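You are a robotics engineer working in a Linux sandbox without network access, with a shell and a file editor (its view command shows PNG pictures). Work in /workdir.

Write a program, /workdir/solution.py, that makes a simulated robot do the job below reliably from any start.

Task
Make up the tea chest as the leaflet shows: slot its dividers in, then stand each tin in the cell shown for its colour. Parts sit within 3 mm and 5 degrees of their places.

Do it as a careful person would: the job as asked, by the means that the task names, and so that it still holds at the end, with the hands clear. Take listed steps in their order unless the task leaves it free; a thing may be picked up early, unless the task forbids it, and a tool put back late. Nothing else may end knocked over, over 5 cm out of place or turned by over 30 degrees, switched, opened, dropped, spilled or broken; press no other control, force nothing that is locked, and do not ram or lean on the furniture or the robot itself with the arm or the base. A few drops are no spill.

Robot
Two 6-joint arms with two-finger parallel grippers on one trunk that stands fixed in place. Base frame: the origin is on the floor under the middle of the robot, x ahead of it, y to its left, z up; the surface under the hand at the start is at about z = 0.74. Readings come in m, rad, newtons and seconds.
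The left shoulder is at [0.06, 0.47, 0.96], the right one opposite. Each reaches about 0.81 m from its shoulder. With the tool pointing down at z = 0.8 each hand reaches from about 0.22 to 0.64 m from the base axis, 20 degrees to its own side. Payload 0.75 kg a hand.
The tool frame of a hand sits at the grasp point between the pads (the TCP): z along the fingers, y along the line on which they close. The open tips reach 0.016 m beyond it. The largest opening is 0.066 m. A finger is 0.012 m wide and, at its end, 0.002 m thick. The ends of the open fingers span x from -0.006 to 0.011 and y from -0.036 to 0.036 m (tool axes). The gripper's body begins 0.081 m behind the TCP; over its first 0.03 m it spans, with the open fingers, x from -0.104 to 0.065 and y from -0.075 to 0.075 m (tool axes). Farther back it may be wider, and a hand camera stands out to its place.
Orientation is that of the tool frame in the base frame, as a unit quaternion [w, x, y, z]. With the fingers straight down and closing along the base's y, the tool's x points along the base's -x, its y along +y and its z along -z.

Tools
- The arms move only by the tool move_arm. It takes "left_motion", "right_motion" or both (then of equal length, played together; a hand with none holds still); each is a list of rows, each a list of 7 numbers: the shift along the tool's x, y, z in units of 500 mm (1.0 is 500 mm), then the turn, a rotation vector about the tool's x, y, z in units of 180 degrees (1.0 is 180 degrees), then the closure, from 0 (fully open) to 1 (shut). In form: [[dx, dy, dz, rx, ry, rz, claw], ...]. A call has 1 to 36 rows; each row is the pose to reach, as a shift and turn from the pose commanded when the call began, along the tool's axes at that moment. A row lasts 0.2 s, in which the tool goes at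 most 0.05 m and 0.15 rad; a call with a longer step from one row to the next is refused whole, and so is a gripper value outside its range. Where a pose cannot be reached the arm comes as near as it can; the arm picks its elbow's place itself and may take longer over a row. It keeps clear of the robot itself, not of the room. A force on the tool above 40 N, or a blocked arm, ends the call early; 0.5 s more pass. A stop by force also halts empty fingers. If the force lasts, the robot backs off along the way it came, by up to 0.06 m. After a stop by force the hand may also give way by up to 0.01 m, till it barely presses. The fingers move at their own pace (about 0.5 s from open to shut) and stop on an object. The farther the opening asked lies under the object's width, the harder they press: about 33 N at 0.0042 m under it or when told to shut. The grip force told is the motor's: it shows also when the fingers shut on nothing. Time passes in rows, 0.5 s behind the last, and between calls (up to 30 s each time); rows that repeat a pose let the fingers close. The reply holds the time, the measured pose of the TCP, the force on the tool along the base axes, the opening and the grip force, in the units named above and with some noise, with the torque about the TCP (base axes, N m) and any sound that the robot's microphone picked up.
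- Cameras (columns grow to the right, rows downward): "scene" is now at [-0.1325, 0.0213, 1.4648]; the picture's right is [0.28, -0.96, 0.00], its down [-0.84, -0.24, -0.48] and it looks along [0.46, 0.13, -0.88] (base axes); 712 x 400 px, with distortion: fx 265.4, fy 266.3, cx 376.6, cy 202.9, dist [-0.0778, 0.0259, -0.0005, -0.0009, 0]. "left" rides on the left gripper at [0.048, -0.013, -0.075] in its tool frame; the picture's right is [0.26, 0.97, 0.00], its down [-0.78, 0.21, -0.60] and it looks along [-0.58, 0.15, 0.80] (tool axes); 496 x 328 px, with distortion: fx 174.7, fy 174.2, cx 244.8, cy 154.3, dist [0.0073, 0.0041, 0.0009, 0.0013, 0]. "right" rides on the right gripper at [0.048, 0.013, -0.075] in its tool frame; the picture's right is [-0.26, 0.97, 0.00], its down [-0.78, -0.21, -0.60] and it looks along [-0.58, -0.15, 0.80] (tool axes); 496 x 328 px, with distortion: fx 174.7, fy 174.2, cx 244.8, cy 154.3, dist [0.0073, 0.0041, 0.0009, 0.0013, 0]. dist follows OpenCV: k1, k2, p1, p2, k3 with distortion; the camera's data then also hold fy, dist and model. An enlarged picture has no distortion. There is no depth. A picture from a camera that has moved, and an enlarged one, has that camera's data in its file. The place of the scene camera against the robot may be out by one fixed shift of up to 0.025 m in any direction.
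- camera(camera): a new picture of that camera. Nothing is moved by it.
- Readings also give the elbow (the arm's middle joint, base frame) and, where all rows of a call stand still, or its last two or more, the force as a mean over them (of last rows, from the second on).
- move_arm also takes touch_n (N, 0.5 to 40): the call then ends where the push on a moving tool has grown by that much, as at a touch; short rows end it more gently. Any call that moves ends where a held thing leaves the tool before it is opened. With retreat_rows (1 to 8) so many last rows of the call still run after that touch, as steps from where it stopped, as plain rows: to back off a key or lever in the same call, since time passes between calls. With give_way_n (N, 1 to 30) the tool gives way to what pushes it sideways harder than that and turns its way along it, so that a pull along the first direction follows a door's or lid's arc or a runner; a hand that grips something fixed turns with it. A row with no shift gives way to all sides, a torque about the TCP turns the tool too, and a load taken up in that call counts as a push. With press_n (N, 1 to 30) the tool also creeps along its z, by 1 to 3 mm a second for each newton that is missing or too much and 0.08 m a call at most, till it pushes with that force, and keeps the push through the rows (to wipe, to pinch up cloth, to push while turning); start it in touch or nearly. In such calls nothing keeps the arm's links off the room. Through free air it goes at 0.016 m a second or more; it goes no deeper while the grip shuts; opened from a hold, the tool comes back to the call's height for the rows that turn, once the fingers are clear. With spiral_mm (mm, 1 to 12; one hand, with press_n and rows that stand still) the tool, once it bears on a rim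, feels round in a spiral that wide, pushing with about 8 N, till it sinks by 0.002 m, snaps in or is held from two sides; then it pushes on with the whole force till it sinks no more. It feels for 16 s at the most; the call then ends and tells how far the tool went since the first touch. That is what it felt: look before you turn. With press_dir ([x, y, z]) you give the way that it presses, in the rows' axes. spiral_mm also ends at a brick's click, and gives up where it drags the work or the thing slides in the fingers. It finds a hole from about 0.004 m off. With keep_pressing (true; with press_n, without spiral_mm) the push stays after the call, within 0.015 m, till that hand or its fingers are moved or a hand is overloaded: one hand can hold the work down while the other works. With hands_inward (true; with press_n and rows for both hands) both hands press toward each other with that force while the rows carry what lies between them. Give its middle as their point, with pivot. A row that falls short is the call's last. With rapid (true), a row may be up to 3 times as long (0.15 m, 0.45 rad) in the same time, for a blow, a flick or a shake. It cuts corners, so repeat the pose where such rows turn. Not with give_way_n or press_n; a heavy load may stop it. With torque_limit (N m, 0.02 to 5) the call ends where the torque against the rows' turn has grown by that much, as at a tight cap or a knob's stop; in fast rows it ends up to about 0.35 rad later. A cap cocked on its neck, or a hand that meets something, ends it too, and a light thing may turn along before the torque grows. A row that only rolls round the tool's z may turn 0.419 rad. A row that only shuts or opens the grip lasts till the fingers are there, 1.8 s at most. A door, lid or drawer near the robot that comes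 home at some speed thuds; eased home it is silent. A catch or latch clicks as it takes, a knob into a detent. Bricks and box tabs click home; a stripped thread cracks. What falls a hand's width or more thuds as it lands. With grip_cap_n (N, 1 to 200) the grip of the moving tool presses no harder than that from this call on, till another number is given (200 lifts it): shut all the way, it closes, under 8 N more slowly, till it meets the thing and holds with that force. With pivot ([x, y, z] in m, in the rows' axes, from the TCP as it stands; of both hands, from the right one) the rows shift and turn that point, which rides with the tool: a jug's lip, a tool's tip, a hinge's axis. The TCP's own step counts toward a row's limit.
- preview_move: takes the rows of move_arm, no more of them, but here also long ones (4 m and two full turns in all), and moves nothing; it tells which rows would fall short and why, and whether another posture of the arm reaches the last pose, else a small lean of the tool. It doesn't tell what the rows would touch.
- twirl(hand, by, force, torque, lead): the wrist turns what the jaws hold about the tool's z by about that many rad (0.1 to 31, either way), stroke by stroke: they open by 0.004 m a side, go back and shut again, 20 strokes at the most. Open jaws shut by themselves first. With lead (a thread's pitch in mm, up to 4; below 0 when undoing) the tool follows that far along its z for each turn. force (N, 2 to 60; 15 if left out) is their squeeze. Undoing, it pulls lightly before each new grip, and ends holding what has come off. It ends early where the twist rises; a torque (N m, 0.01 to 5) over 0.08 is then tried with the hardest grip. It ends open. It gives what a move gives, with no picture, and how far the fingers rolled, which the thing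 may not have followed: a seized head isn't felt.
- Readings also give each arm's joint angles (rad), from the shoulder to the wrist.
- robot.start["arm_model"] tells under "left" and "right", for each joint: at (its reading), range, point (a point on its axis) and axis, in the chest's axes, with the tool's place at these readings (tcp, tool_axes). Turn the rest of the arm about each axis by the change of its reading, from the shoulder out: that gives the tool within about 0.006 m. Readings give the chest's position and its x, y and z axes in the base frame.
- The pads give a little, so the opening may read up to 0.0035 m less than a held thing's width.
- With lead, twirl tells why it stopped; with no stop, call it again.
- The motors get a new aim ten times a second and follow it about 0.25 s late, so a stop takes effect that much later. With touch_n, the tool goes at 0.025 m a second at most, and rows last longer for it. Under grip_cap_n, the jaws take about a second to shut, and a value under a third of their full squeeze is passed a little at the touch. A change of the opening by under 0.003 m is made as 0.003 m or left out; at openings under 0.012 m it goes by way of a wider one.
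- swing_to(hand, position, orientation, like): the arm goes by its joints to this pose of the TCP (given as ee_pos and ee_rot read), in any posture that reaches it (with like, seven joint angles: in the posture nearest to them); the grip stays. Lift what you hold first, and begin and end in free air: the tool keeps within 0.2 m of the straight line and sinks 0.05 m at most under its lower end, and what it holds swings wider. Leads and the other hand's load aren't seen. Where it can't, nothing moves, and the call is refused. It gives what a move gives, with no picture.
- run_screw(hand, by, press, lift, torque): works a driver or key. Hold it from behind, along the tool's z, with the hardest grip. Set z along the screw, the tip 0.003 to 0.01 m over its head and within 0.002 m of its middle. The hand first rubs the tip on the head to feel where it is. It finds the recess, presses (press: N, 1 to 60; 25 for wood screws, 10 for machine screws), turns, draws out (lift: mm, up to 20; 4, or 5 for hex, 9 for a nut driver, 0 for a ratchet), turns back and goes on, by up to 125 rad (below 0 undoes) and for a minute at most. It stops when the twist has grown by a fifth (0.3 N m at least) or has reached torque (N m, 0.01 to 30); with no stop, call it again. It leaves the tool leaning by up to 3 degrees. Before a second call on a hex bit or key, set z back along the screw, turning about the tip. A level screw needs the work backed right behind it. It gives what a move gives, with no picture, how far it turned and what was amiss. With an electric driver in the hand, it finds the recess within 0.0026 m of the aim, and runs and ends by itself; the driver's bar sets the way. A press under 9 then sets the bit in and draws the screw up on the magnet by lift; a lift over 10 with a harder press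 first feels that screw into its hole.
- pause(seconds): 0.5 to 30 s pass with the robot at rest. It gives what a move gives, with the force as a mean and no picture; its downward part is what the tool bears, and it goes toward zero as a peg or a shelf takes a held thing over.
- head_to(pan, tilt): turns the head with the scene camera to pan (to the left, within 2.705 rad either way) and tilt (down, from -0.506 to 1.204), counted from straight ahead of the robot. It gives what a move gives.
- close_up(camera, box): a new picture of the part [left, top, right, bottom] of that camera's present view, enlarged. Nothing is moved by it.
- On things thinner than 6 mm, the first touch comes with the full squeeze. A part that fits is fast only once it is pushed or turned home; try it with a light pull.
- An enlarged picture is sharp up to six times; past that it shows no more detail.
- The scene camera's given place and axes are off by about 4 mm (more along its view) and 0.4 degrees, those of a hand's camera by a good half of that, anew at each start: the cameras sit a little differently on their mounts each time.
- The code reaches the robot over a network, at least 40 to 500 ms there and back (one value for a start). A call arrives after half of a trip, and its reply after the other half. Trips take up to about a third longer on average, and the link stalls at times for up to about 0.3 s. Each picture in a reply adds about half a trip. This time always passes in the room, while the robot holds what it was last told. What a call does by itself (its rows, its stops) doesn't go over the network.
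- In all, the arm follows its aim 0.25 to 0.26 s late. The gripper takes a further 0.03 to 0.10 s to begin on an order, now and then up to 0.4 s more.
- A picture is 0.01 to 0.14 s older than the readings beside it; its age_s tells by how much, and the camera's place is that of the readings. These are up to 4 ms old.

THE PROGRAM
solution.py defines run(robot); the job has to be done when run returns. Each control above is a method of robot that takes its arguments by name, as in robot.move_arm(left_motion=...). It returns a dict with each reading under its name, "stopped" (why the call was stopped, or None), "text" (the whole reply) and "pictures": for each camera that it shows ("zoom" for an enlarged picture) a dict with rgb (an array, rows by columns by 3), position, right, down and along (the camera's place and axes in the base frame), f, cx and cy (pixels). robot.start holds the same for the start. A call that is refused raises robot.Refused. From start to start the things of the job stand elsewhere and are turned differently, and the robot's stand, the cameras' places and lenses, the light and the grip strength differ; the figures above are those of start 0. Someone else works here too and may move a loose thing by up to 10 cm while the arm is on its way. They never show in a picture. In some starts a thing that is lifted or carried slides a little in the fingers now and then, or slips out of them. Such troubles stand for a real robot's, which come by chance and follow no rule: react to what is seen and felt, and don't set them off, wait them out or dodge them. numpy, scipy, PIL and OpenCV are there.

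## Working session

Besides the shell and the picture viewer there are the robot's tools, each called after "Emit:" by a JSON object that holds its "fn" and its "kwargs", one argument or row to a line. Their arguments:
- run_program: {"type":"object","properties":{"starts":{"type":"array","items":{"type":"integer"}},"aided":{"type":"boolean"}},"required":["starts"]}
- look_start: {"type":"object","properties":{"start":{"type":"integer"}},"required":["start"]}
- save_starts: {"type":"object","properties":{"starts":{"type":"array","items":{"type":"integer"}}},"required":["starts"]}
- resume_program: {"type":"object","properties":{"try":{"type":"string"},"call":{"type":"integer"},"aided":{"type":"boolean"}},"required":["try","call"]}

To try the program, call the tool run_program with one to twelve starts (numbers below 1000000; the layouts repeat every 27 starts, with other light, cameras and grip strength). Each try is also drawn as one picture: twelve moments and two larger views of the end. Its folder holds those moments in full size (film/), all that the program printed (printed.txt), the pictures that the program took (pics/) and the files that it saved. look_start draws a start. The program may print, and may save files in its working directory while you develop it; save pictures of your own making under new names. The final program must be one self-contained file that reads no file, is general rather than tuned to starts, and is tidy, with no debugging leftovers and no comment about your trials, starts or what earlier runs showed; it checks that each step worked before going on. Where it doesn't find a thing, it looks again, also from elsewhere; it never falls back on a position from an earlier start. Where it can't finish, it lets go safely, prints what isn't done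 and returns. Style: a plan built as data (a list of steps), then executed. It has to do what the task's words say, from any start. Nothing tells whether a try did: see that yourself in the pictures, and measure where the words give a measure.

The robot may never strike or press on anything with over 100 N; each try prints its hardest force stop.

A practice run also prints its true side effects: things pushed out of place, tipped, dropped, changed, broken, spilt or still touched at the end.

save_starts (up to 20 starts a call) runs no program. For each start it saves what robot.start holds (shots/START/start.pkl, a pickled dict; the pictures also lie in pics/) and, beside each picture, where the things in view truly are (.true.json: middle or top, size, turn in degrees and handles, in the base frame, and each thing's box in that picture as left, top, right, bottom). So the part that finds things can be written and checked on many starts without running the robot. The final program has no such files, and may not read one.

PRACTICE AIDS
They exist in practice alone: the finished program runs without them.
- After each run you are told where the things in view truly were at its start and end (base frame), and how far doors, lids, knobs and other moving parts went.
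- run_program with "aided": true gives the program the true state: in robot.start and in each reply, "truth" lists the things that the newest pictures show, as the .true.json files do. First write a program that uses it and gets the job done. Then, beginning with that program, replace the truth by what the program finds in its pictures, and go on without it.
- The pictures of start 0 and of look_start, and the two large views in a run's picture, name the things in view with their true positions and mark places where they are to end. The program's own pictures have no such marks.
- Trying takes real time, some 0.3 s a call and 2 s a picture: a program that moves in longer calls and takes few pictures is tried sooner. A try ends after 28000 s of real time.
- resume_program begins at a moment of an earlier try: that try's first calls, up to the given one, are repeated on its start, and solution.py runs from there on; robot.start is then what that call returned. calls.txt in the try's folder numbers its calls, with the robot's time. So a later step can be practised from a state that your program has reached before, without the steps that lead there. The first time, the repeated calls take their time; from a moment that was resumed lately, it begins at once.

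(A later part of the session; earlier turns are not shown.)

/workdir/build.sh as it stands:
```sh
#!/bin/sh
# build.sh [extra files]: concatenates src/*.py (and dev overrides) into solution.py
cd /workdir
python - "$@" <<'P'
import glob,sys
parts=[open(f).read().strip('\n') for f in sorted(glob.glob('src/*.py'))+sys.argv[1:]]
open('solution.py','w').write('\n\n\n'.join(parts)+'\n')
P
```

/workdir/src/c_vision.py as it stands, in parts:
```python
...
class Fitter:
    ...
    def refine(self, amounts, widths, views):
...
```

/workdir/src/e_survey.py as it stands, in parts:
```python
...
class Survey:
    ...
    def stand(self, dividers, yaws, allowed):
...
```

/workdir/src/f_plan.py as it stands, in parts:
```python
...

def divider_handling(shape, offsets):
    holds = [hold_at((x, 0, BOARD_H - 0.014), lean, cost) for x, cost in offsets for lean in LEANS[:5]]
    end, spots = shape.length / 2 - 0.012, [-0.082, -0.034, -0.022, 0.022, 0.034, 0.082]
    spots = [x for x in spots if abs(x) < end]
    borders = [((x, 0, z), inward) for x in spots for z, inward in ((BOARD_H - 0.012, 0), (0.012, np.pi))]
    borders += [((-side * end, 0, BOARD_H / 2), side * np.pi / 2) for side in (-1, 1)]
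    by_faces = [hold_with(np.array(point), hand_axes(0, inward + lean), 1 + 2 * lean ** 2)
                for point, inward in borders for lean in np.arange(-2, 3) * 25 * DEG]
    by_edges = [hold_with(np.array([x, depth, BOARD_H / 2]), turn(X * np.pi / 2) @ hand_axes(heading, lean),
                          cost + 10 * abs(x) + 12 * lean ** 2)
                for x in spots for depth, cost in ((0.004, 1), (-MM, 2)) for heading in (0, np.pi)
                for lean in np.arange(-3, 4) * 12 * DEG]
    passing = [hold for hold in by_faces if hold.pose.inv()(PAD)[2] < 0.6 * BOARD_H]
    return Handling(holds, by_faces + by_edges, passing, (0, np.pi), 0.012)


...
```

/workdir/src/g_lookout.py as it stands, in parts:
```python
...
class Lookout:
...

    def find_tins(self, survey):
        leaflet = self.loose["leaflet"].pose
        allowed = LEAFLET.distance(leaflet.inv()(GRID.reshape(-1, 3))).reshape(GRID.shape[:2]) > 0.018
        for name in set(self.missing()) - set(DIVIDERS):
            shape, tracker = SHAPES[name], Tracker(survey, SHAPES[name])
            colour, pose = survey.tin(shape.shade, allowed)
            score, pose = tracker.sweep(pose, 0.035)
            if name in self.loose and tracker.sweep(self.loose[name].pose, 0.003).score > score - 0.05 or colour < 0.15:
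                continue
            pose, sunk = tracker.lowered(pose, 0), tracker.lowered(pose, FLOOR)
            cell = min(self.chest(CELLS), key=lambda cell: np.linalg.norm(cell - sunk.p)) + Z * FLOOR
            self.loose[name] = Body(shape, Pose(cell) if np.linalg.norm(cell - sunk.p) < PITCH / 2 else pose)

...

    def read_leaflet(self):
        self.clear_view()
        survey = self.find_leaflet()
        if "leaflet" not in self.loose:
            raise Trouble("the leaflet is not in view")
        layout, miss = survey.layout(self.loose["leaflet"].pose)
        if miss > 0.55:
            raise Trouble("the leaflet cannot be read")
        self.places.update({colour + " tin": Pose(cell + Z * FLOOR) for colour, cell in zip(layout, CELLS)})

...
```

```bash
cd /workdir && cat > /tmp/tidy2.py <<'EOF'
import sys; sys.path.insert(0,'dev'); from ed import *
sub(G,'''    def find_tins(self, survey):
''','''    def find_tins(self, survey):
        """Finds the tins that are not in yet by their colours, on the table or in a cell."""
''')
sub(G,'''    def read_leaflet(self):
''','''    def read_leaflet(self):
        """Gives each tin the cell that the leaflet shows in its colour."""
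''')
sub(P,'''def divider_handling(shape, offsets):
''','''def divider_handling(shape, offsets):
    """The ways to hold a divider; offsets are the spots on its top edge to put it in by, each with its cost."""
''')
EOF
python /tmp/tidy2.py; grep -n "def refine" -A4 src/*.py; grep -n "def stand(" -A4 src/e_survey.py; cat dev/trace.py; cat dev/sum.sh
```

```text
src/c_vision.py:235:    def refine(self, amounts, widths, views):
src/c_vision.py-236-        count, steps = len(amounts), np.arange(-9.0, 9.1, 0.5)
src/c_vision.py-237-        for stage in widths:
src/c_vision.py-238-            slope, strength, place = self.measure(amounts, steps, 3.0, views)
src/c_vision.py-239-            if len(slope) < 8:
100:    def stand(self, dividers, yaws, allowed):
101-        inside, outside = [], []
102-        for shape, pose in dividers:
103-            half = shape.length / 2
104-            inside.append(pose([(x * (half - 0.005), 0, z) for x in np.linspace(-1, 1, 6) for z in (0.022, 0.034)]))
import pickle as _pk, traceback as _tb, os as _os, time as _time
np.set_printoptions(precision=2, suppress=True, linewidth=200)
_LOG = []; _F = None; _N = [0]; _T = [0, 0]; _MOVES = []; _TR = [[]]
def _say(*a):
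    print(f'[{_N[0]} {_T[0]:.0f}s]', *a, file=_F, flush=True)
class _Proxy:
    def __init__(s, r): s.r = r; s.start = r.start; s.Refused = r.Refused
    def __getattr__(s, n):
        def f(**k):
            _N[0] += 1
            r = getattr(s.r, n)(**k); _T[0] = r.get('time_s', _T[0])
            _LOG.append((n, k, {a: b for a, b in r.items() if a != 'pictures'}))
            if r.get('truth'): _TR[0] = r['truth']
            if r.get('stopped'): _say('STOPPED', n, r['stopped'])
            if 'sound' in r.get('text', '').lower() or 'heard' in r.get('text', '').lower(): _say('SOUND', [l for l in r['text'].split('\n') if 'sound' in l.lower() or 'heard' in l.lower()])
            return r
        return f
def _overlay(v, movers, others):
    sc = 2
    im = (255 * (cv2.resize(v.rgb, None, fx=sc, fy=sc, interpolation=cv2.INTER_CUBIC) / 255) ** .8).astype(np.uint8)
    cs, _ = cv2.findContours(cv2.resize(v.clear, None, fx=sc, fy=sc, interpolation=cv2.INTER_NEAREST), cv2.RETR_LIST, cv2.CHAIN_APPROX_NONE)
    cv2.drawContours(im, cs, -1, (255, 0, 255), 1)
    for u in visible_edges(v, movers, others, 3.0)[1]:
        cv2.circle(im, (int(((u[0] + .5) * sc - .5) * 8), int(((u[1] + .5) * sc - .5) * 8)), 6, (0, 255, 0), -1, cv2.LINE_AA, 3)
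    return im
_NAMES = {id(v): k for k, v in dict(TINS, chest=CHEST, stand=STAND, long=LONG, short=SHORT, plate=PLATE.shape, leaflet=LEAFLET).items()}
_run0 = Fitter.run
def _frun(s, *a, **k):
    f = _run0(s, *a, **k); p = s.movers[0].pose; sh = s.movers[0].shape
    nm = _NAMES[id(sh)]
    _T[1] += 1
    for i, (v, fr) in enumerate(s.views):
        m = s.move(f.amounts @ fr); cv2.imwrite(f'fit_{_T[1]:03d}_{i}.jpg', _overlay(v, moved(s.movers, m), s.others + moved(s.riders, m))[..., ::-1], [1, 85])
    _nm = lambda bs: [(_NAMES[id(b.shape)], b.pose.p, b.pose.R) for b in bs if id(b.shape) in _NAMES]
    _pk.dump(dict(views=[dict(png=cv2.imencode('.png', v.rgb)[1], clear=cv2.imencode('.png', v.clear)[1], p=v.pose.p, R=v.pose.R, f=v.f, c=v.c, dist=v.dist, fr=fr) for v, fr in s.views],
                  movers=_nm(s.movers), others=_nm(s.others), riders=_nm(s.riders), freedoms=s.freedoms, k=k), open(f'fit_{_T[1]:03d}.pkl', 'wb'))
    _say(f'  fit{_T[1]} {nm} v{len(s.views)} sc {f.score:.2f} n {f.count} d', (f.move(p.p) - p.p) @ p.R * 1e3, turn_vector(f.move.R) @ p.R / DEG)
    return f
Fitter.run = _frun
_play0 = Arm.play
def _play(s, path, free=True):
    q0, l0 = s.q.copy(), (s.sag.copy(), s.friction.copy())
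    _play0(s, path, free)
    _MOVES.append((s.side, q0, np.array(path), s.aim.copy(), s.q.copy(), free, s.held, l0))
    g = s.chain.forward(path[-1] + s.offsets)[0]; t = s.tool
    _say(f'    {s.side[0]} n{len(path)} {"free" if free else "cont"} err', (t.p - g.p) * 1e3, turn_vector(t.R @ g.R.T) / DEG, 'dq', np.round((s.q - path[-1]) * 1e3, 1), 'z %.1f op %.1f' % ((t.p[2] - TABLE) * 1e3, s.opening * 1e3))
Arm.play = _play
def _wrap(cls, n):
    f0 = getattr(cls, n)
    def f(s, *a, **k):
        _say(n.upper(), *[x if isinstance(x, str) else getattr(x, 'side', '') if not isinstance(x, Leg) else f'{x.arm.side} cost {x.cost:.1f} lean {np.degrees(np.arccos(min(1,-x.hold.R[2,2]))):.0f} grip {x.hold.inv()(PAD)*1e3} back {x.back}' for x in a])
        try: r = f0(s, *a, **k)
        except Trouble as e:
            if not hasattr(e, 'said'): _say('TROUBLE', e); e.said = 1
            raise
        if n == 'take_bearings': _say('offsets', [a.offsets * 1e3 for a in s.arms], 'mounts', [(a.mount.p - MOUNTS[a.side].p) * 1e3 for a in s.arms], 'chest', s.chest.p * 1e3, s.chest.yaw / DEG, 'mend', (s.mend(s.chest.p) - s.chest.p) * 1e3, turn_vector(s.mend.R) / DEG)
        if n in ('observe', 'check_hold'):
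            h = a[0].hold; _say('hold: pad in part', h.inv()(PAD) * 1e3, 'lat', round(h(h.inv()(PAD) * [1, 0, 1])[1] * 1e3, 2), 'roll,yaw', h.R[[2, 0], 1] / DEG, 'lean', round(np.arctan2(h.R[0, 2], -h.R[2, 2]) / DEG, 2))
            for t in _TR[0]:
                me = (a[0].tool @ h)(SHAPES[a[0].held].centre)
                if a[0].held.split()[-2] in t['name'] and np.linalg.norm(me - t['centre']) < .025:
                    c = [u for u in _TR[0] if 'chest' in u['name']]
                    rel = ((r @ a[1].inv()).inv()(me) - on_table(*c[0]['centre'][:2], c[0]['yaw'] * DEG).inv()(t['centre'])) * 1e3 if c and n == 'observe' else None
                    _say('   TRUE', t['centre'], t['yaw'], t['tilt'], 'mine', me * 1e3, 'rel', rel)
        if n == 'survey':
            tr = {t['name'].replace(' tea', ''): t for t in _TR[0]}; tr.update({w: t for t in _TR[0] for w in ('stand', 'chest', 'leaflet') if w in t['name']})
            _say('   errs', {k.split()[0]: (int(round(1e3 * np.hypot(*(p.p[:2] - tr[k]['centre'][:2])))), *([int(tr[k]['tilt'])] if tr[k]['tilt'] > 4 and k != 'leaflet' else [])) for k, p in [('chest', s.chest)] + [(k, b.pose) for k, b in s.loose.items()] if k in tr})
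            _say('   mine chest', s.chest.p * 1e3, round(s.chest.yaw / DEG, 1), {k: (b.pose.p * 1e3).round().astype(int).tolist() for k, b in s.loose.items()})
        if n == 'centre': _say('centred', (a[1].inv()((a[0].tool @ a[0].hold)(Tin.centre)) - Tin.centre) * 1e3)
        if n == 'examine':
            b = s.loose[a[0]]; _say('found', b.pose(b.shape.centre) * 1e3, 'tilt', round(b.pose.tilt / DEG), 'axis', b.pose.R[:, 2], [(t['centre'], t['tilt']) for t in _TR[0] if a[0].split()[-2] in t['name'] and (t['tilt'] > 3 or 'tin' in t['name'])])
        if n == 'inspect': _say('fitted', len(s.fitted))
        if n == 'observe' and a[0].held in DIVIDERS:
            pl = r; P = a[0].tool @ a[0].hold
            if P.R[:, 0] @ pl.R[:, 0] < 0: pl = spun(pl, np.pi)
            c = X * np.sign(a[0].hold.inv()(PAD)[0]) * SHAPES[a[0].held].length / 2; e = (pl.inv() @ P)([c, -c])
            f = lambda v: 'gap %.1f lat %.1f depth %.1f' % ((abs(c[0]) + .0005 - abs(v[0])) * 1e3, v[1] * 1e3, (BOARD_H - v[2]) * 1e3)
            _say('ENDS near', f(e[0]), '| far', f(e[1]))
        if n == 'reconcile': _say('miss', round(r, 2))
        return r
    setattr(cls, n, f)
for _n in 'take_bearings read_leaflet reconcile survey locate search examine review centre lift take coax hand_over close_on check_hold observe press_home slot lower set_down put_aside release_at confirm let_go recover shift_chest put_in inspect stand_down post_watcher'.split():
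    if hasattr(Job, _n): _wrap(Job, _n)
_re = lambda st: st._replace(action=getattr(Job, st.action.__name__))
PREPARATION = [_re(st) for st in PREPARATION]; STAGES = [(a, _re(b)) for a, b in STAGES]; STAND_DOWN = _re(STAND_DOWN)
_scan0 = Survey.scan
def _scan(s, name, *a, **k):
    f = _scan0(s, name, *a, **k); _say('    scan', name, round(float(f.score), 2), (f.pose.p[:2] * 1e3).round(), round(f.pose.yaw / DEG)); return f
Survey.scan = _scan
_real_run = run
def run(robot):
    global _F
    _F = open('trace.txt', 'w'); t0 = _time.time()
    try: _real_run(_Proxy(robot))
    except Exception:
        _say(_tb.format_exc()); print(_tb.format_exc()[-300:])
    finally:
        _say('END real', round(_time.time() - t0)); _pk.dump((_LOG, _MOVES), open('log2.pkl', 'wb'))
#!/bin/sh
# dev/sum.sh RUNPREFIX : troubles of each try
for d in /workdir/runs/$1*; do echo "== $(basename $d) $(tail -1 $d/trace.txt)"; grep -E "TROUBLE|STOPPED|SOUND|Error|REFUSED" $d/trace.txt | cut -c1-170; done
```

```bash
cd /workdir && sed -n 170,258p src/c_vision.py; sed -n 1,135p src/e_survey.py
```

```text
    most = max(fit.count for fit in fits) + 1
    return np.argmax([fit.score * (fit.count / most) ** 0.5 - 0.002 * fit.amounts @ fit.amounts for fit in fits])


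class Fitter:
    """Finds the rigid move, within given freedoms, that lays bodies' edges onto pictures.

    Sways, one set of rows for each view, tell what more each freedom seems to move the bodies in that view.
    """

    def __init__(self, views, movers, freedoms, others=(), riders=(), sways=None):
        self.movers, self.others, self.riders = movers, list(others), list(riders)
        self.about = movers[0].pose.p
        self.freedoms = self.centred(freedoms)
        self.views = [(view, self.centred(freedoms + sway)) for view, sway in zip(views, sways or [0] * len(views))]

    def centred(self, freedoms):
        return np.c_[freedoms[:, :3] + np.cross(freedoms[:, 3:], self.about), freedoms[:, 3:]]

    def move(self, twist):
        R = turn(twist[3:])
        return Pose(self.about + twist[:3] - R @ self.about, R)

    def measure(self, amounts, steps, spacing, views):
        """Edge profiles round the moved bodies, and how the freedoms shift the edges along them."""
        parts = [(np.zeros((0, len(amounts))), np.zeros((0, len(steps))), np.zeros((0, len(steps))))]
        for view, freedoms in views:
            move = self.move(amounts @ freedoms)
            movers, riders = (moved(group, move) for group in (self.movers, self.riders))
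            points, pixels, normal, *expected = visible_edges(view, movers, riders + self.others, spacing)
            if len(points):
                drift = freedoms[:, None, :3] + np.cross(freedoms[:, None, 3:], points - move(self.about))
                slope = ((view.project(points + 1e-3 * drift) - pixels) * normal).sum(2).T * 1e3
                parts.append((slope, *edge_profiles(view, pixels, normal, *expected, steps)))
        return [np.vstack(column) for column in zip(*parts)]

    def search(self, seeds, keep):
        """The most promising rough alignments, from many random beginnings."""
        count = len(self.freedoms)
        start, steps = np.zeros(count), np.arange(-40.0, 41.0)
        slope, strength, _ = self.measure(start, steps, 5.0, self.views[:1])
        if len(slope) < 12:
            return [start]
        rows = np.arange(len(slope))
        amounts = np.random.default_rng(0).standard_normal((seeds, count))
        amounts[0] = 0
        products = (slope[:, :, None] * slope[:, None]).reshape(len(slope), -1)
        for blur in (4.0, 2.2, 1.2):
            mass = gaussian_filter1d(strength ** 2, blur, axis=1, mode="constant") * blur * 2.5
            pull = gaussian_filter1d(strength ** 2 * steps, blur, axis=1, mode="constant") * blur * 2.5 / (mass + 1e-9)
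            for _ in range(6):
                index = np.clip(np.round(amounts @ slope.T + 40), 0, 80).astype(int)
                weight = mass[rows, index] / (mass[rows, index] + 0.3)
                normal = (weight @ products).reshape(seeds, count, count) + np.eye(count) * 4 * blur ** 2
                amounts = np.linalg.solve(normal, ((weight * pull[rows, index]) @ slope)[..., None])[..., 0]
        shifts = amounts @ slope.T
        score = np.minimum(mass, 1)[rows, np.clip(np.round(shifts + 40), 0, 80).astype(int)].mean(1)
        chosen = []
        for k in np.argsort(0.002 * (amounts ** 2).sum(1) - score):
            if all(np.sqrt(((shifts[k] - shifts[j]) ** 2).mean()) > 1.5 for j in chosen):
                chosen.append(k)
            if len(chosen) == keep:
                break
        return amounts[chosen]

    def refine(self, amounts, widths, views):
        count, steps = len(amounts), np.arange(-9.0, 9.1, 0.5)
        for stage in widths:
            slope, strength, place = self.measure(amounts, steps, 3.0, views)
            if len(slope) < 8:
                return Fit(self.move(amounts @ self.freedoms), 0.0, len(slope), amounts, np.eye(count))
            rows, change = np.arange(len(slope)), np.zeros(count)
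            for width in stage:
                for _ in range(3):
                    miss = place - (slope @ change)[:, None]
                    liking = strength / (1 + (miss / width) ** 2) ** 2
                    best = liking.argmax(1)
                    weight = liking[rows, best] * strength[rows, best]
                    normal = slope.T @ (slope * weight[:, None]) + np.eye(count)
                    change = np.linalg.solve(normal, slope.T @ (weight * place[rows, best]) - amounts)
            amounts = amounts + change
        score = (strength * np.exp(-0.5 * (miss / 0.9) ** 2)).max(1).mean()
        return Fit(self.move(amounts @ self.freedoms), score, len(slope), amounts, np.linalg.inv(normal))

    def run(self, seeds=150, keep=3):
        """Search in the first view, then refine in all of them."""
        starts = self.search(seeds, keep) if seeds else [np.zeros(len(self.freedoms))]
        tries = [self.refine(start, [(3, 2), (1.5, 1.2)], self.views[:1]) for start in starts]
        return self.refine(tries[likeliest(tries)].amounts, [(3, 2), (1.5, 1.0)], self.views)
# ---------------------------------------------------------------- finding things by their colours

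GRID_STEP = 0.003
GRID = np.stack(np.meshgrid(np.arange(0.09, 0.90, GRID_STEP), np.arange(-0.63, 0.66, GRID_STEP), [TABLE],
                            indexing="ij"), -1)[:, :, 0]
PALETTE = {"grey": GREY, "bamboo": BAMBOO, "walnut": WALNUT, "slate": SLATE, **TIN_COLOURS}
PANEL_MIDDLE, PANEL_SCALE = np.array([0.1353, 0.063, 0]), 0.55

UNSEEN = 0.25

Found = namedtuple("Found", "score pose")


def tone(colour):
    """Redness and blueness against green, and brightness, as logarithms."""
    level = np.log(colour)
    return np.stack([level[..., 0] - level[..., 1], level[..., 2] - level[..., 1], level[..., 1]], -1)


def tone_gap(tones, others):
    return np.linalg.norm((tones - others) * [1, 0.6, 0.4], axis=-1)


def unlikeness(tones, colour):
    """How far the tones are from a colour in light or shade, in squared likely deviations."""
    wanted = tone(colour)
    strength, hue = np.linalg.norm(wanted[:2]), np.arctan2(wanted[1], wanted[0])
    off = tones[..., :2] - wanted[:2]
    along = off @ [np.cos(hue), np.sin(hue)] / (0.022 + 0.27 * strength)
    across = off @ [-np.sin(hue), np.cos(hue)] / (0.022 + 0.09 * strength)
    shade = 0.08 if colour == GREY else 0.25
    return along ** 2 + across ** 2 + ((tones[..., 2] - wanted[2] + shade) / (0.15 + shade)) ** 2


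def frame(half_x, half_y, height):
    """Points round a rectangle."""
    return np.array([(x * half_x, y * half_y, height) for x in np.linspace(-1, 1, 7) for y in np.linspace(-1, 1, 4)
                     if abs(x) == 1 or abs(y) == 1])


class Survey:
    """Looks for things on the table in one picture."""

    def __init__(self, view, white=None):
        """White is the bare table's colour in this camera; by default it is taken from the picture."""
        if white is None:
            table = view.project(GRID[60:190:4, 40:390:4].reshape(-1, 3))
            seen = view.shows(table)
            white = np.median(view.sample(table[seen]) if seen.any() else view.smooth.reshape(-1, 3), axis=0)
        self.view, self.white = view, white
        self.tones = tone((view.smooth + 4) / (white + 4))
        odds = {name: np.exp(-0.5 * unlikeness(self.tones, colour)) for name, colour in PALETTE.items()}
        total = sum(odds.values()) + 0.002
        self.shares = {name: np.float32(odd / total * view.clear) for name, odd in odds.items()}
        self.shares["black"] = self.shares["black"] + 0.5 * self.shares["slate"]
        self.shares["brown"] = self.shares["walnut"] + self.shares["orange"] + 0.002 / total
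        self.shares["ink"] = 1 - self.shares["grey"]
        self.pixels = {}

    def tin_colour(self, points):
        """The tins' colour that these points show most of."""
        pixels = self.view.project(points)
        return max(TINS, key=lambda name: self.view.sample(pixels, self.shares[name]).mean())

    def lid_colour(self, tin):
        """The colour that shows where the lid of a tin in this pose would be; that of wood if there is none."""
        lid = tin(np.vstack([ring(radius, TIN_H, 16) for radius in (0.008, 0.013, 0.018)]))
        shown = np.median(self.view.sample(self.view.project(lid), self.tones), axis=0)
        return min([*TINS, "bamboo", "walnut"], key=lambda name: tone_gap(shown, tone(PALETTE[name])))

    def scan(self, name, inside, outside, yaws=(0.0,), allowed=True):
        """The place where that colour shows at the inside points and not at the outside ones."""
        image = (self.shares[name] * self.view.clear).astype(np.float32)
        points = np.vstack([inside, outside])
        weights = np.r_[np.full(len(inside), 1 / len(inside)), np.full(len(outside), -1 / len(outside))]
        heights = np.round(points[:, 2] / 0.002).astype(int)
        layers = {}
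        for height in set(heights):
            if height not in self.pixels:
                self.pixels[height] = self.view.project(GRID + Z * height * 0.002).astype(np.float32)
            layers[height] = np.pad(cv2.remap(image, self.pixels[height], None, cv2.INTER_LINEAR), 100)
        best = Found(-1.0, None)
        for yaw in yaws:
            total = np.zeros(GRID.shape[:2], np.float32)
            steps = np.round(points @ turn(Z * yaw).T / GRID_STEP).astype(int) + 100
            for (i, j, _), height, weight in zip(steps, heights, weights):
                total += np.float32(weight) * layers[height][i:i + len(total), j:j + total.shape[1]]
            total = cv2.GaussianBlur(total, (0, 0), 0.8) * allowed
            index = np.unravel_index(total.argmax(), total.shape)
            if total[index] > best.score:
                best = Found(total[index], Pose(GRID[index], turn(Z * yaw)))
        return best

    def chest(self):
        a, b = CHEST_L / 2, CHEST_W / 2
        inside = np.vstack([frame(a - 0.005, b - 0.005, height) for height in (RIM, 0.004)])
        outside = np.vstack([frame(a + 0.007, b + 0.007, height) for height in (RIM, 0)])
        return self.scan("bamboo", inside, outside, np.arange(0, 180, 3) * DEG)

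    def stand(self, dividers, yaws, allowed):
        inside, outside = [], []
        for shape, pose in dividers:
            half = shape.length / 2
            inside.append(pose([(x * (half - 0.005), 0, z) for x in np.linspace(-1, 1, 6) for z in (0.022, 0.034)]))
            outside.append(pose([(x * (half + 0.009), 0, z) for x in (-1, 1) for z in (0.022, 0.034)]))
            outside.append(pose([(x * half, 0, BOARD_H + 0.006) for x in (-0.8, 0, 0.8)]))
        if not inside:
            return self.scan("slate", frame(0.037, 0.062, STAND_H), frame(0.058, 0.083, STAND_H / 2), yaws, allowed)
        return self.scan("walnut", np.vstack(inside), np.vstack(outside), yaws, allowed)

    def tin(self, colour, allowed):
        inside = np.vstack([ring(0.017, TIN_H), ring(0.013, 0.044, 4), ring(0.013, 0.022, 4), ring(0.013, 0.004, 4)])
        return self.scan(colour, inside, ring(0.033, TIN_H, 12), allowed=allowed)

    @cached_property
    def edges(self):
        """For each of eight directions, how clearly an edge across it shows at or beside each pixel."""
        down, right = np.gradient(self.view.smooth, axis=(0, 1))
        slopes = np.array([np.linalg.norm(np.cos(angle) * right + np.sin(angle) * down, axis=2)
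                           for angle in np.arange(8, dtype=np.float32) * np.pi / 8])
        contrast = np.maximum(slopes - np.roll(slopes, 4, 0), 0) / (self.view.smooth.mean(2) + 40)
        return gaussian_filter(contrast ** 2 / (contrast ** 2 + 0.04 ** 2), (0, 1.2, 1.2))

    def leaflet(self):
        a, b = PANEL_SCALE * CHEST_L / 2, PANEL_SCALE * CHEST_W / 2
        figures = [(x + dx, y - dx / 3, 0) for x, y in ((-0.136, 0.192), (-0.136, 0.075), (0, 0.066))
                   for dx in (-0.033, 0, 0.033)]
        paper = [(x, y, 0) for x in (-0.206, -0.071) for y in (0.075, 0.11, 0.16, 0.22)]
        inside = np.vstack([PANEL_MIDDLE + frame(a - 0.004, b - 0.004, 0), figures])
        outside = np.vstack([PANEL_MIDDLE + frame(a + 0.006, b + 0.006, 0), paper])
        return self.scan("ink", SHEET(inside), SHEET(outside), np.arange(-140, -39, 2.5) * DEG)

    def layout(self, leaflet):
        """The colour that the leaflet's view from above shows in each cell, and how well they all match."""
        discs = [leaflet(SHEET(PANEL_MIDDLE + PANEL_SCALE * cell + ring(0.005, 0))) for cell in CELLS]
```

```bash
cd /workdir && cat > /tmp/tidy3.py <<'EOF'
import sys; sys.path.insert(0,'dev'); from ed import *
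sub(C,'''    def refine(self, amounts, widths, views):
''','''    def refine(self, amounts, widths, views):
        """Draws each edge point toward the likeliest edge near it, within ever fewer pixels."""
''')
sub(E,'''    def stand(self, dividers, yaws, allowed):
''','''    def stand(self, dividers, yaws, allowed):
        """The stand, found by the dividers in it or, once it is empty, by its own colour."""
''')
EOF
python /tmp/tidy3.py; awk 'length>120{print FILENAME": "FNR": "length}' src/*.py; ./build.sh dev/trace.py && python -c "import solution" && cp -r src dev/src_040 && df -h /workdir | tail -1; du -sh runs; ls runs | tail -5
```

```text
/dev/vda        252G   24G   58G  29% /
22G	runs
037_start5
038_start9
039_start4
x034_start63
x034_start66
```

Emit:
{"fn": "run_program", "kwargs": {
  "starts": [54,55,56,57,58,63,66,86,88,91],
  "aided": true
}}

```text
start 54: the program ran to its end; ended at 1126 s after 661 calls; force stops 0; side effects: none; picture: runs/040_start54/film.png
truly, at the start (base frame, m): bamboo tea chest middle [0.495, -0.028, 0.763], turned -151.0 degrees; long divider middle [0.41, 0.225, 0.766], turned -80.0 degrees; short divider middle [0.304, 0.207, 0.766], turned -80.0 degrees; short divider middle [0.339, 0.213, 0.766], turned -80.0 degrees; short divider middle [0.375, 0.219, 0.766], turned -80.0 degrees; green tea tin middle [0.436, -0.351, 0.773], turned -174.0 degrees; yellow tea tin middle [0.519, -0.306, 0.773], turned -1.0 degrees; red tea tin middle [0.312, -0.043, 0.773], turned 151.0 degrees; cream tea tin middle [0.603, -0.284, 0.773], turned -53.0 degrees; blue tea tin middle [0.278, -0.222, 0.773], turned -49.0 degrees; black tea tin middle [0.371, -0.192, 0.773], turned 81.0 degrees; orange tea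 tin middle [0.379, -0.269, 0.773], turned -56.0 degrees; purple tea tin middle [0.276, -0.309, 0.773], turned -129.0 degrees; divider stand middle [0.357, 0.216, 0.749], turned -80.0 degrees; leaflet middle [0.778, 0.019, 0.873], turned -98.0 degrees
truly, at the end (base frame, m): bamboo tea chest middle [0.448, 0.031, 0.763], turned -161.0 degrees; long divider middle [0.448, 0.03, 0.767], turned 19.0 degrees; short divider middle [0.399, 0.013, 0.767], turned -71.0 degrees; short divider middle [0.448, 0.031, 0.767], turned -71.0 degrees; short divider middle [0.499, 0.048, 0.767], turned -71.0 degrees; green tea tin middle [0.532, 0.032, 0.78], turned -95.0 degrees; yellow tea tin middle [0.481, 0.014, 0.78], turned 33.0 degrees; red tea tin middle [0.431, -0.003, 0.78], turned 169.0 degrees; cream tea tin middle [0.381, -0.019, 0.78], turned -5.0 degrees; blue tea tin middle [0.515, 0.081, 0.78], turned 45.0 degrees; black tea tin middle [0.465, 0.063, 0.78], turned 174.0 degrees; orange tea tin middle [0.414, 0.048, 0.78], turned -53.0 degrees; purple tea tin middle [0.364, 0.031, 0.78], turned -95.0 degrees

start 55: the program ran to its end; ended at 1236 s after 603 calls; force stops 0; side effects: none; picture: runs/040_start55/film.png
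truly, at the start (base frame, m): bamboo tea chest middle [0.333, -0.002, 0.763], turned 111.0 degrees; long divider middle [0.465, 0.246, 0.766], turned -61.0 degrees; short divider middle [0.37, 0.194, 0.766], turned -61.0 degrees; short divider middle [0.402, 0.211, 0.766], turned -61.0 degrees; short divider middle [0.434, 0.228, 0.766], turned -61.0 degrees; green tea tin middle [0.35, -0.295, 0.773], turned -134.0 degrees; yellow tea tin middle [0.274, -0.168, 0.773], turned 76.0 degrees; red tea tin middle [0.452, -0.413, 0.773], turned 5.0 degrees; cream tea tin middle [0.557, -0.165, 0.773], turned -2.0 degrees; blue tea tin middle [0.476, 0.014, 0.773], turned 158.0 degrees; black tea tin middle [0.258, -0.408, 0.773], turned 33.0 degrees; orange tea tin middle [0.477, -0.175, 0.773], turned 17.0 degrees; purple tea tin middle [0.547, -0.361, 0.773], turned 143.0 degrees; divider stand middle [0.418, 0.22, 0.749], turned -61.0 degrees; leaflet middle [0.73, -0.116, 0.873], turned -90.0 degrees
truly, at the end (base frame, m): bamboo tea chest middle [0.334, -0.008, 0.763], turned 87.0 degrees; long divider middle [0.333, -0.008, 0.767], turned -93.0 degrees; short divider middle [0.336, 0.044, 0.767], turned -3.0 degrees; short divider middle [0.333, -0.009, 0.767], turned -3.0 degrees; short divider middle [0.331, -0.061, 0.767], turned -3.0 degrees; green tea tin middle [0.302, -0.088, 0.78], turned -122.0 degrees; yellow tea tin middle [0.304, -0.034, 0.78], turned 57.0 degrees; red tea tin middle [0.306, 0.019, 0.78], turned 31.0 degrees; cream tea tin middle [0.31, 0.072, 0.78], turned 10.0 degrees; blue tea tin middle [0.355, -0.087, 0.78], turned 155.0 degrees; black tea tin middle [0.357, -0.036, 0.78], turned 75.0 degrees; orange tea tin middle [0.36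, 0.016, 0.78], turned 29.0 degrees; purple tea tin middle [0.362, 0.069, 0.78], turned -176.0 degrees

start 56: the program ran to its end; ended at 1056 s after 675 calls; force stops 0; side effects: none; picture: runs/040_start56/film.png
truly, at the start (base frame, m): bamboo tea chest middle [0.457, 0.156, 0.763], turned -89.0 degrees; long divider middle [0.555, 0.416, 0.766], turned -95.0 degrees; short divider middle [0.447, 0.425, 0.766], turned -95.0 degrees; short divider middle [0.483, 0.422, 0.766], turned -95.0 degrees; short divider middle [0.519, 0.419, 0.766], turned -95.0 degrees; green tea tin middle [0.614, 0.093, 0.773], turned 137.0 degrees; yellow tea tin middle [0.468, -0.102, 0.773], turned -39.0 degrees; red tea tin middle [0.304, -0.343, 0.773], turned 166.0 degrees; cream tea tin middle [0.524, -0.012, 0.773], turned -176.0 degrees; blue tea tin middle [0.6, 0.21, 0.773], turned 63.0 degrees; black tea tin middle [0.336, -0.073, 0.773], turned -80.0 degrees; orange tea tin middle [0.573, -0.169, 0.773], turned -25.0 degrees; purple tea tin middle [0.38, -0.158, 0.773], turned 89.0 degrees; divider stand middle [0.501, 0.421, 0.749], turned -95.0 degrees
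truly, at the end (base frame, m): bamboo tea chest middle [0.465, 0.154, 0.763], turned -89.0 degrees; long divider middle [0.466, 0.154, 0.767], turned -89.0 degrees; short divider middle [0.467, 0.101, 0.767], turned 2.0 degrees; short divider middle [0.465, 0.155, 0.767], turned 1.0 degrees; short divider middle [0.464, 0.207, 0.767], turned 1.0 degrees; green tea tin middle [0.489, 0.235, 0.78], turned 125.0 degrees; yellow tea tin middle [0.492, 0.183, 0.78], turned 39.0 degrees; red tea tin middle [0.493, 0.13, 0.78], turned -101.0 degrees; cream tea tin middle [0.494, 0.076, 0.78], turned -174.0 degrees; blue tea tin middle [0.437, 0.234, 0.78], turned 49.0 degrees; black tea tin middle [0.439, 0.181, 0.78], turned -63.0 degrees; orange tea tin middle [0.44, 0.128, 0.78], turned 81.0 degrees; purple tea tin middle [0.442, 0.075, 0.78], turned 167.0 degrees; black roller middle [0.31, -0.76, 0.752], turned -90.0 degrees; rusty roller middle [0.41, -0.77, 0.752], turned -90.0 degrees; divider stand middle [0.507, 0.42, 0.749], turned -96.0 degrees

start 57: the program ran to its end; ended at 1131 s after 671 calls; force stops 0; side effects: none; picture: runs/040_start57/film.png
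truly, at the start (base frame, m): bamboo tea chest middle [0.338, 0.09, 0.763], turned 80.0 degrees; long divider middle [0.505, 0.427, 0.766], turned -86.0 degrees; short divider middle [0.398, 0.419, 0.766], turned -86.0 degrees; short divider middle [0.434, 0.422, 0.766], turned -86.0 degrees; short divider middle [0.47, 0.425, 0.766], turned -86.0 degrees; green tea tin middle [0.481, 0.103, 0.773], turned -115.0 degrees; yellow tea tin middle [0.403, -0.371, 0.773], turned 23.0 degrees; red tea tin middle [0.511, -0.109, 0.773], turned -9.0 degrees; cream tea tin middle [0.319, -0.157, 0.773], turned 112.0 degrees; blue tea tin middle [0.504, 0.02, 0.773], turned 94.0 degrees; black tea tin middle [0.427, -0.152, 0.773], turned 51.0 degrees; orange tea tin middle [0.286, -0.347, 0.773], turned -151.0 degrees; purple tea tin middle [0.549, -0.183, 0.773], turned 12.0 degrees; divider stand middle [0.452, 0.423, 0.749], turned -86.0 degrees; leaflet middle [0.726, 0.159, 0.873], turned -89.0 degrees
truly, at the end (base frame, m): bamboo tea chest middle [0.338, 0.09, 0.763], turned 79.0 degrees; long divider middle [0.337, 0.091, 0.767], turned -101.0 degrees; short divider middle [0.347, 0.143, 0.767], turned -11.0 degrees; short divider middle [0.337, 0.091, 0.767], turned -11.0 degrees; short divider middle [0.327, 0.038, 0.767], turned -11.0 degrees; green tea tin middle [0.297, 0.018, 0.78], turned -127.0 degrees; yellow tea tin middle [0.306, 0.069, 0.78], turned 25.0 degrees; red tea tin middle [0.318, 0.122, 0.78], turned 24.0 degrees; cream tea tin middle [0.327, 0.175, 0.78], turned 147.0 degrees; blue tea tin middle [0.348, 0.008, 0.78], turned 82.0 degrees; black tea tin middle [0.358, 0.059, 0.78], turned 70.0 degrees; orange tea tin middle [0.369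, 0.112, 0.78], turned -103.0 degrees; purple tea tin middle [0.379, 0.164, 0.78], turned 61.0 degrees; black roller middle [0.31, -0.76, 0.752], turned -90.0 degrees; divider stand middle [0.451, 0.423, 0.749], turned -85.0 degrees; rusty roller middle [0.41, -0.77, 0.752], turned -90.0 degrees

start 58: the program ran to its end; ended at 1234 s after 649 calls; force stops 0; side effects: none; picture: runs/040_start58/film.png
truly, at the start (base frame, m): bamboo tea chest middle [0.37, 0.0, 0.763], turned 0.0 degrees; long divider middle [0.386, 0.327, 0.766], turned -90.0 degrees; short divider middle [0.278, 0.327, 0.766], turned -90.0 degrees; short divider middle [0.314, 0.327, 0.766], turned -90.0 degrees; short divider middle [0.35, 0.327, 0.766], turned -90.0 degrees; green tea tin middle [0.359, 0.123, 0.773], turned 51.0 degrees; yellow tea tin middle [0.628, -0.209, 0.773], turned -147.0 degrees; red tea tin middle [0.564, 0.033, 0.773], turned -38.0 degrees; cream tea tin middle [0.301, -0.184, 0.773], turned 30.0 degrees; blue tea tin middle [0.625, -0.11, 0.773], turned 95.0 degrees; black tea tin middle [0.455, 0.173, 0.773], turned -114.0 degrees; orange tea tin middle [0.455, -0.154, 0.773], turned 20.0 degrees; purple tea tin middle [0.232, -0.361, 0.773], turned -43.0 degrees; divider stand middle [0.332, 0.327, 0.749], turned -90.0 degrees; leaflet middle [0.733, 0.18, 0.873], turned -93.0 degrees
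truly, at the end (base frame, m): bamboo tea chest middle [0.373, 0.001, 0.763], turned 0.0 degrees; long divider middle [0.373, 0.001, 0.767], turned 0.0 degrees; short divider middle [0.426, 0.001, 0.767], turned -90.0 degrees; short divider middle [0.373, 0.001, 0.767], turned -90.0 degrees; short divider middle [0.32, 0.001, 0.767], turned -90.0 degrees; green tea tin middle [0.294, 0.026, 0.78], turned 51.0 degrees; yellow tea tin middle [0.346, 0.028, 0.78], turned -131.0 degrees; red tea tin middle [0.399, 0.026, 0.78], turned -37.0 degrees; cream tea tin middle [0.452, 0.026, 0.78], turned 14.0 degrees; blue tea tin middle [0.292, -0.027, 0.78], turned 110.0 degrees; black tea tin middle [0.348, -0.025, 0.78], turned -127.0 degrees; orange tea tin middle [0.399, -0.025, 0.78], turned 16.0 degrees; purple tea tin middle [0.451, -0.027, 0.78], turned -148.0 degrees; divider stand middle [0.335, 0.327, 0.749], turned -90.0 degrees; black roller middle [0.26, -0.81, 0.752], turned -90.0 degrees; rusty roller middle [0.36, -0.82, 0.752], turned -90.0 degrees

start 63: the program ran to its end; ended at 1297 s after 708 calls; force stops 0; side effects: none; picture: runs/040_start63/film.png
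truly, at the start (base frame, m): bamboo tea chest middle [0.311, 0.138, 0.763], turned -68.0 degrees; long divider middle [0.327, 0.405, 0.766], turned -66.0 degrees; short divider middle [0.229, 0.36, 0.766], turned -66.0 degrees; short divider middle [0.262, 0.375, 0.766], turned -66.0 degrees; short divider middle [0.294, 0.39, 0.766], turned -66.0 degrees; green tea tin middle [0.461, -0.334, 0.773], turned -53.0 degrees; yellow tea tin middle [0.519, -0.179, 0.773], turned 177.0 degrees; red tea tin middle [0.414, -0.06, 0.773], turned 70.0 degrees; cream tea tin middle [0.269, -0.067, 0.773], turned 18.0 degrees; blue tea tin middle [0.588, -0.088, 0.773], turned -136.0 degrees; black tea tin middle [0.222, -0.23, 0.773], turned -98.0 degrees; orange tea tin middle [0.278, -0.162, 0.773], turned 5.0 degrees; purple tea tin middle [0.388, -0.163, 0.773], turned 144.0 degrees; divider stand middle [0.278, 0.383, 0.749], turned -66.0 degrees; leaflet middle [0.696, 0.198, 0.873], turned -107.0 degrees
truly, at the end (base frame, m): bamboo tea chest middle [0.314, 0.136, 0.763], turned -68.0 degrees; long divider middle [0.314, 0.136, 0.767], turned -68.0 degrees; short divider middle [0.334, 0.086, 0.767], turned 22.0 degrees; short divider middle [0.314, 0.136, 0.767], turned 22.0 degrees; short divider middle [0.295, 0.186, 0.767], turned 22.0 degrees; green tea tin middle [0.309, 0.219, 0.78], turned -61.0 degrees; yellow tea tin middle [0.329, 0.172, 0.78], turned 153.0 degrees; red tea tin middle [0.35, 0.123, 0.78], turned 13.0 degrees; cream tea tin middle [0.368, 0.072, 0.78], turned 38.0 degrees; blue tea tin middle [0.26, 0.199, 0.78], turned -101.0 degrees; black tea tin middle [0.281, 0.152, 0.78], turned -127.0 degrees; orange tea tin middle [0.301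, 0.099, 0.78], turned 27.0 degrees; purple tea tin middle [0.319, 0.051, 0.78], turned 164.0 degrees; divider stand middle [0.279, 0.383, 0.749], turned -65.0 degrees; black roller middle [0.26, -0.76, 0.752], turned -90.0 degrees; rusty roller middle [0.36, -0.77, 0.752], turned -90.0 degrees

start 66: the program ran to its end; ended at 1226 s after 705 calls; force stops 0; side effects: none; picture: runs/040_start66/film.png
truly, at the start (base frame, m): bamboo tea chest middle [0.469, 0.108, 0.763], turned 63.0 degrees; long divider middle [0.518, 0.365, 0.766], turned -92.0 degrees; short divider middle [0.41, 0.368, 0.766], turned -92.0 degrees; short divider middle [0.446, 0.367, 0.766], turned -92.0 degrees; short divider middle [0.482, 0.366, 0.766], turned -92.0 degrees; green tea tin middle [0.362, -0.114, 0.773], turned 86.0 degrees; yellow tea tin middle [0.451, -0.103, 0.773], turned 1.0 degrees; red tea tin middle [0.316, 0.028, 0.773], turned 177.0 degrees; cream tea tin middle [0.232, -0.079, 0.773], turned 132.0 degrees; blue tea tin middle [0.305, -0.212, 0.773], turned 127.0 degrees; black tea tin middle [0.247, 0.195, 0.773], turned -87.0 degrees; orange tea tin middle [0.526, -0.133, 0.773], turned 0.0 degrees; purple tea tin middle [0.406, -0.264, 0.773], turned 94.0 degrees; divider stand middle [0.464, 0.366, 0.749], turned -92.0 degrees
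truly, at the end (base frame, m): bamboo tea chest middle [0.474, 0.103, 0.763], turned 64.0 degrees; long divider middle [0.474, 0.103, 0.767], turned -116.0 degrees; short divider middle [0.497, 0.15, 0.767], turned -27.0 degrees; short divider middle [0.473, 0.102, 0.767], turned -26.0 degrees; short divider middle [0.45, 0.055, 0.767], turned -26.0 degrees; green tea tin middle [0.415, 0.043, 0.78], turned -105.0 degrees; yellow tea tin middle [0.439, 0.09, 0.78], turned -9.0 degrees; red tea tin middle [0.461, 0.139, 0.78], turned 166.0 degrees; cream tea tin middle [0.487, 0.185, 0.78], turned 75.0 degrees; blue tea tin middle [0.462, 0.02, 0.78], turned 103.0 degrees; black tea tin middle [0.486, 0.067, 0.78], turned -68.0 degrees; orange tea tin middle [0.509, 0.114, 0.78], turned 79.0 degrees; purple tea tin middle [0.531, 0.163, 0.78], turned 158.0 degrees; black roller middle [0.26, -0.76, 0.752], turned -90.0 degrees; rusty roller middle [0.36, -0.77, 0.752], turned -90.0 degrees; divider stand middle [0.468, 0.366, 0.749], turned -92.0 degrees

start 86: the program ran to its end; ended at 1123 s after 676 calls; force stops 0; side effects: none; picture: runs/040_start86/film.png
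truly, at the start (base frame, m): bamboo tea chest middle [0.409, 0.089, 0.763], turned 11.0 degrees; long divider middle [0.349, 0.32, 0.766], turned -85.0 degrees; short divider middle [0.241, 0.311, 0.766], turned -85.0 degrees; short divider middle [0.277, 0.314, 0.766], turned -85.0 degrees; short divider middle [0.313, 0.317, 0.766], turned -85.0 degrees; green tea tin middle [0.215, 0.048, 0.773], turned 3.0 degrees; yellow tea tin middle [0.496, -0.151, 0.773], turned 73.0 degrees; red tea tin middle [0.25, -0.177, 0.773], turned 21.0 degrees; cream tea tin middle [0.349, -0.079, 0.773], turned 60.0 degrees; blue tea tin middle [0.349, -0.268, 0.773], turned 37.0 degrees; black tea tin middle [0.483, -0.077, 0.773], turned 71.0 degrees; orange tea tin middle [0.327, -0.45, 0.773], turned -59.0 degrees; purple tea tin middle [0.473, -0.325, 0.773], turned 8.0 degrees; divider stand middle [0.295, 0.315, 0.749], turned -85.0 degrees; leaflet middle [0.679, -0.028, 0.873], turned -97.0 degrees
truly, at the end (base frame, m): bamboo tea chest middle [0.409, 0.089, 0.763], turned 11.0 degrees; long divider middle [0.409, 0.089, 0.767], turned 11.0 degrees; short divider middle [0.461, 0.1, 0.767], turned -78.0 degrees; short divider middle [0.409, 0.09, 0.767], turned -79.0 degrees; short divider middle [0.356, 0.08, 0.767], turned -79.0 degrees; green tea tin middle [0.326, 0.101, 0.78], turned -45.0 degrees; yellow tea tin middle [0.378, 0.111, 0.78], turned 39.0 degrees; red tea tin middle [0.429, 0.121, 0.78], turned -15.0 degrees; cream tea tin middle [0.481, 0.131, 0.78], turned 86.0 degrees; blue tea tin middle [0.337, 0.049, 0.78], turned 47.0 degrees; black tea tin middle [0.389, 0.058, 0.78], turned 52.0 degrees; orange tea tin middle [0.439, 0.069, 0.78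], turned 15.0 degrees; purple tea tin middle [0.492, 0.079, 0.78], turned 34.0 degrees; divider stand middle [0.293, 0.315, 0.749], turned -85.0 degrees; black roller middle [0.26, -0.86, 0.752], turned -90.0 degrees

start 88: the program ran to its end; ended at 1041 s after 663 calls; force stops 0; side effects: none; picture: runs/040_start88/film.png
truly, at the start (base frame, m): bamboo tea chest middle [0.444, 0.002, 0.763], turned 96.0 degrees; long divider middle [0.489, 0.286, 0.766], turned -94.0 degrees; short divider middle [0.381, 0.292, 0.766], turned -94.0 degrees; short divider middle [0.417, 0.29, 0.766], turned -94.0 degrees; short divider middle [0.453, 0.288, 0.766], turned -94.0 degrees; green tea tin middle [0.491, -0.473, 0.773], turned -96.0 degrees; yellow tea tin middle [0.424, -0.228, 0.773], turned -92.0 degrees; red tea tin middle [0.308, -0.2, 0.773], turned 70.0 degrees; cream tea tin middle [0.346, -0.367, 0.773], turned 57.0 degrees; blue tea tin middle [0.303, 0.086, 0.773], turned 70.0 degrees; black tea tin middle [0.578, -0.005, 0.773], turned -39.0 degrees; orange tea tin middle [0.511, -0.227, 0.773], turned -26.0 degrees; purple tea tin middle [0.526, -0.323, 0.773], turned -34.0 degrees; divider stand middle [0.435, 0.289, 0.749], turned -94.0 degrees
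truly, at the end (base frame, m): bamboo tea chest middle [0.424, 0.009, 0.763], turned 78.0 degrees; long divider middle [0.423, 0.009, 0.767], turned -102.0 degrees; short divider middle [0.434, 0.061, 0.767], turned -11.0 degrees; short divider middle [0.423, 0.009, 0.767], turned -12.0 degrees; short divider middle [0.412, -0.042, 0.767], turned -12.0 degrees; green tea tin middle [0.381, -0.065, 0.78], turned -62.0 degrees; yellow tea tin middle [0.392, -0.012, 0.78], turned -88.0 degrees; red tea tin middle [0.403, 0.041, 0.78], turned 59.0 degrees; cream tea tin middle [0.414, 0.093, 0.78], turned 144.0 degrees; blue tea tin middle [0.432, -0.074, 0.78], turned 43.0 degrees; black tea tin middle [0.444, -0.021, 0.78], turned -66.0 degrees; orange tea tin middle [0.453, 0.029, 0.78], turned -8.0 degrees; purple tea tin middle [0.466, 0.083, 0.78], turned 73.0 degrees

start 91: the program ran to its end; ended at 1430 s after 795 calls; force stops 0; side effects: none; picture: runs/040_start91/film.png
truly, at the start (base frame, m): bamboo tea chest middle [0.391, 0.101, 0.763], turned -101.0 degrees; long divider middle [0.458, 0.363, 0.766], turned -111.0 degrees; short divider middle [0.357, 0.401, 0.766], turned -111.0 degrees; short divider middle [0.39, 0.389, 0.766], turned -111.0 degrees; short divider middle [0.424, 0.376, 0.766], turned -111.0 degrees; green tea tin middle [0.603, -0.099, 0.773], turned 171.0 degrees; yellow tea tin middle [0.263, -0.183, 0.773], turned -76.0 degrees; red tea tin middle [0.426, -0.137, 0.773], turned -38.0 degrees; cream tea tin middle [0.246, 0.039, 0.773], turned 152.0 degrees; blue tea tin middle [0.523, 0.032, 0.773], turned 45.0 degrees; black tea tin middle [0.472, -0.269, 0.773], turned -15.0 degrees; orange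 tea tin middle [0.346, -0.153, 0.773], turned 32.0 degrees; purple tea tin middle [0.336, -0.311, 0.773], turned 57.0 degrees; divider stand middle [0.407, 0.382, 0.749], turned -111.0 degrees
truly, at the end (base frame, m): bamboo tea chest middle [0.391, 0.101, 0.763], turned -102.0 degrees; long divider middle [0.392, 0.1, 0.767], turned 78.0 degrees; short divider middle [0.381, 0.048, 0.767], turned 168.0 degrees; short divider middle [0.392, 0.1, 0.767], turned 168.0 degrees; short divider middle [0.403, 0.152, 0.767], turned 168.0 degrees; green tea tin middle [0.434, 0.172, 0.78], turned -152.0 degrees; yellow tea tin middle [0.424, 0.121, 0.78], turned -171.0 degrees; red tea tin middle [0.412, 0.069, 0.78], turned -20.0 degrees; cream tea tin middle [0.402, 0.016, 0.78], turned 112.0 degrees; blue tea tin middle [0.382, 0.183, 0.78], turned 68.0 degrees; black tea tin middle [0.37, 0.132, 0.78], turned -163.0 degrees; orange tea tin middle [0.36, 0.08, 0.78], turned -40.0 degrees; purple tea tin middle [0.349, 0.029, 0.78], turned 60.0 degrees; black roller middle [0.26, -0.76, 0.752], turned -90.0 degrees; divider stand middle [0.409, 0.381, 0.749], turned -110.0 degrees; rusty roller middle [0.36, -0.77, 0.752], turned -90.0 degrees
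```

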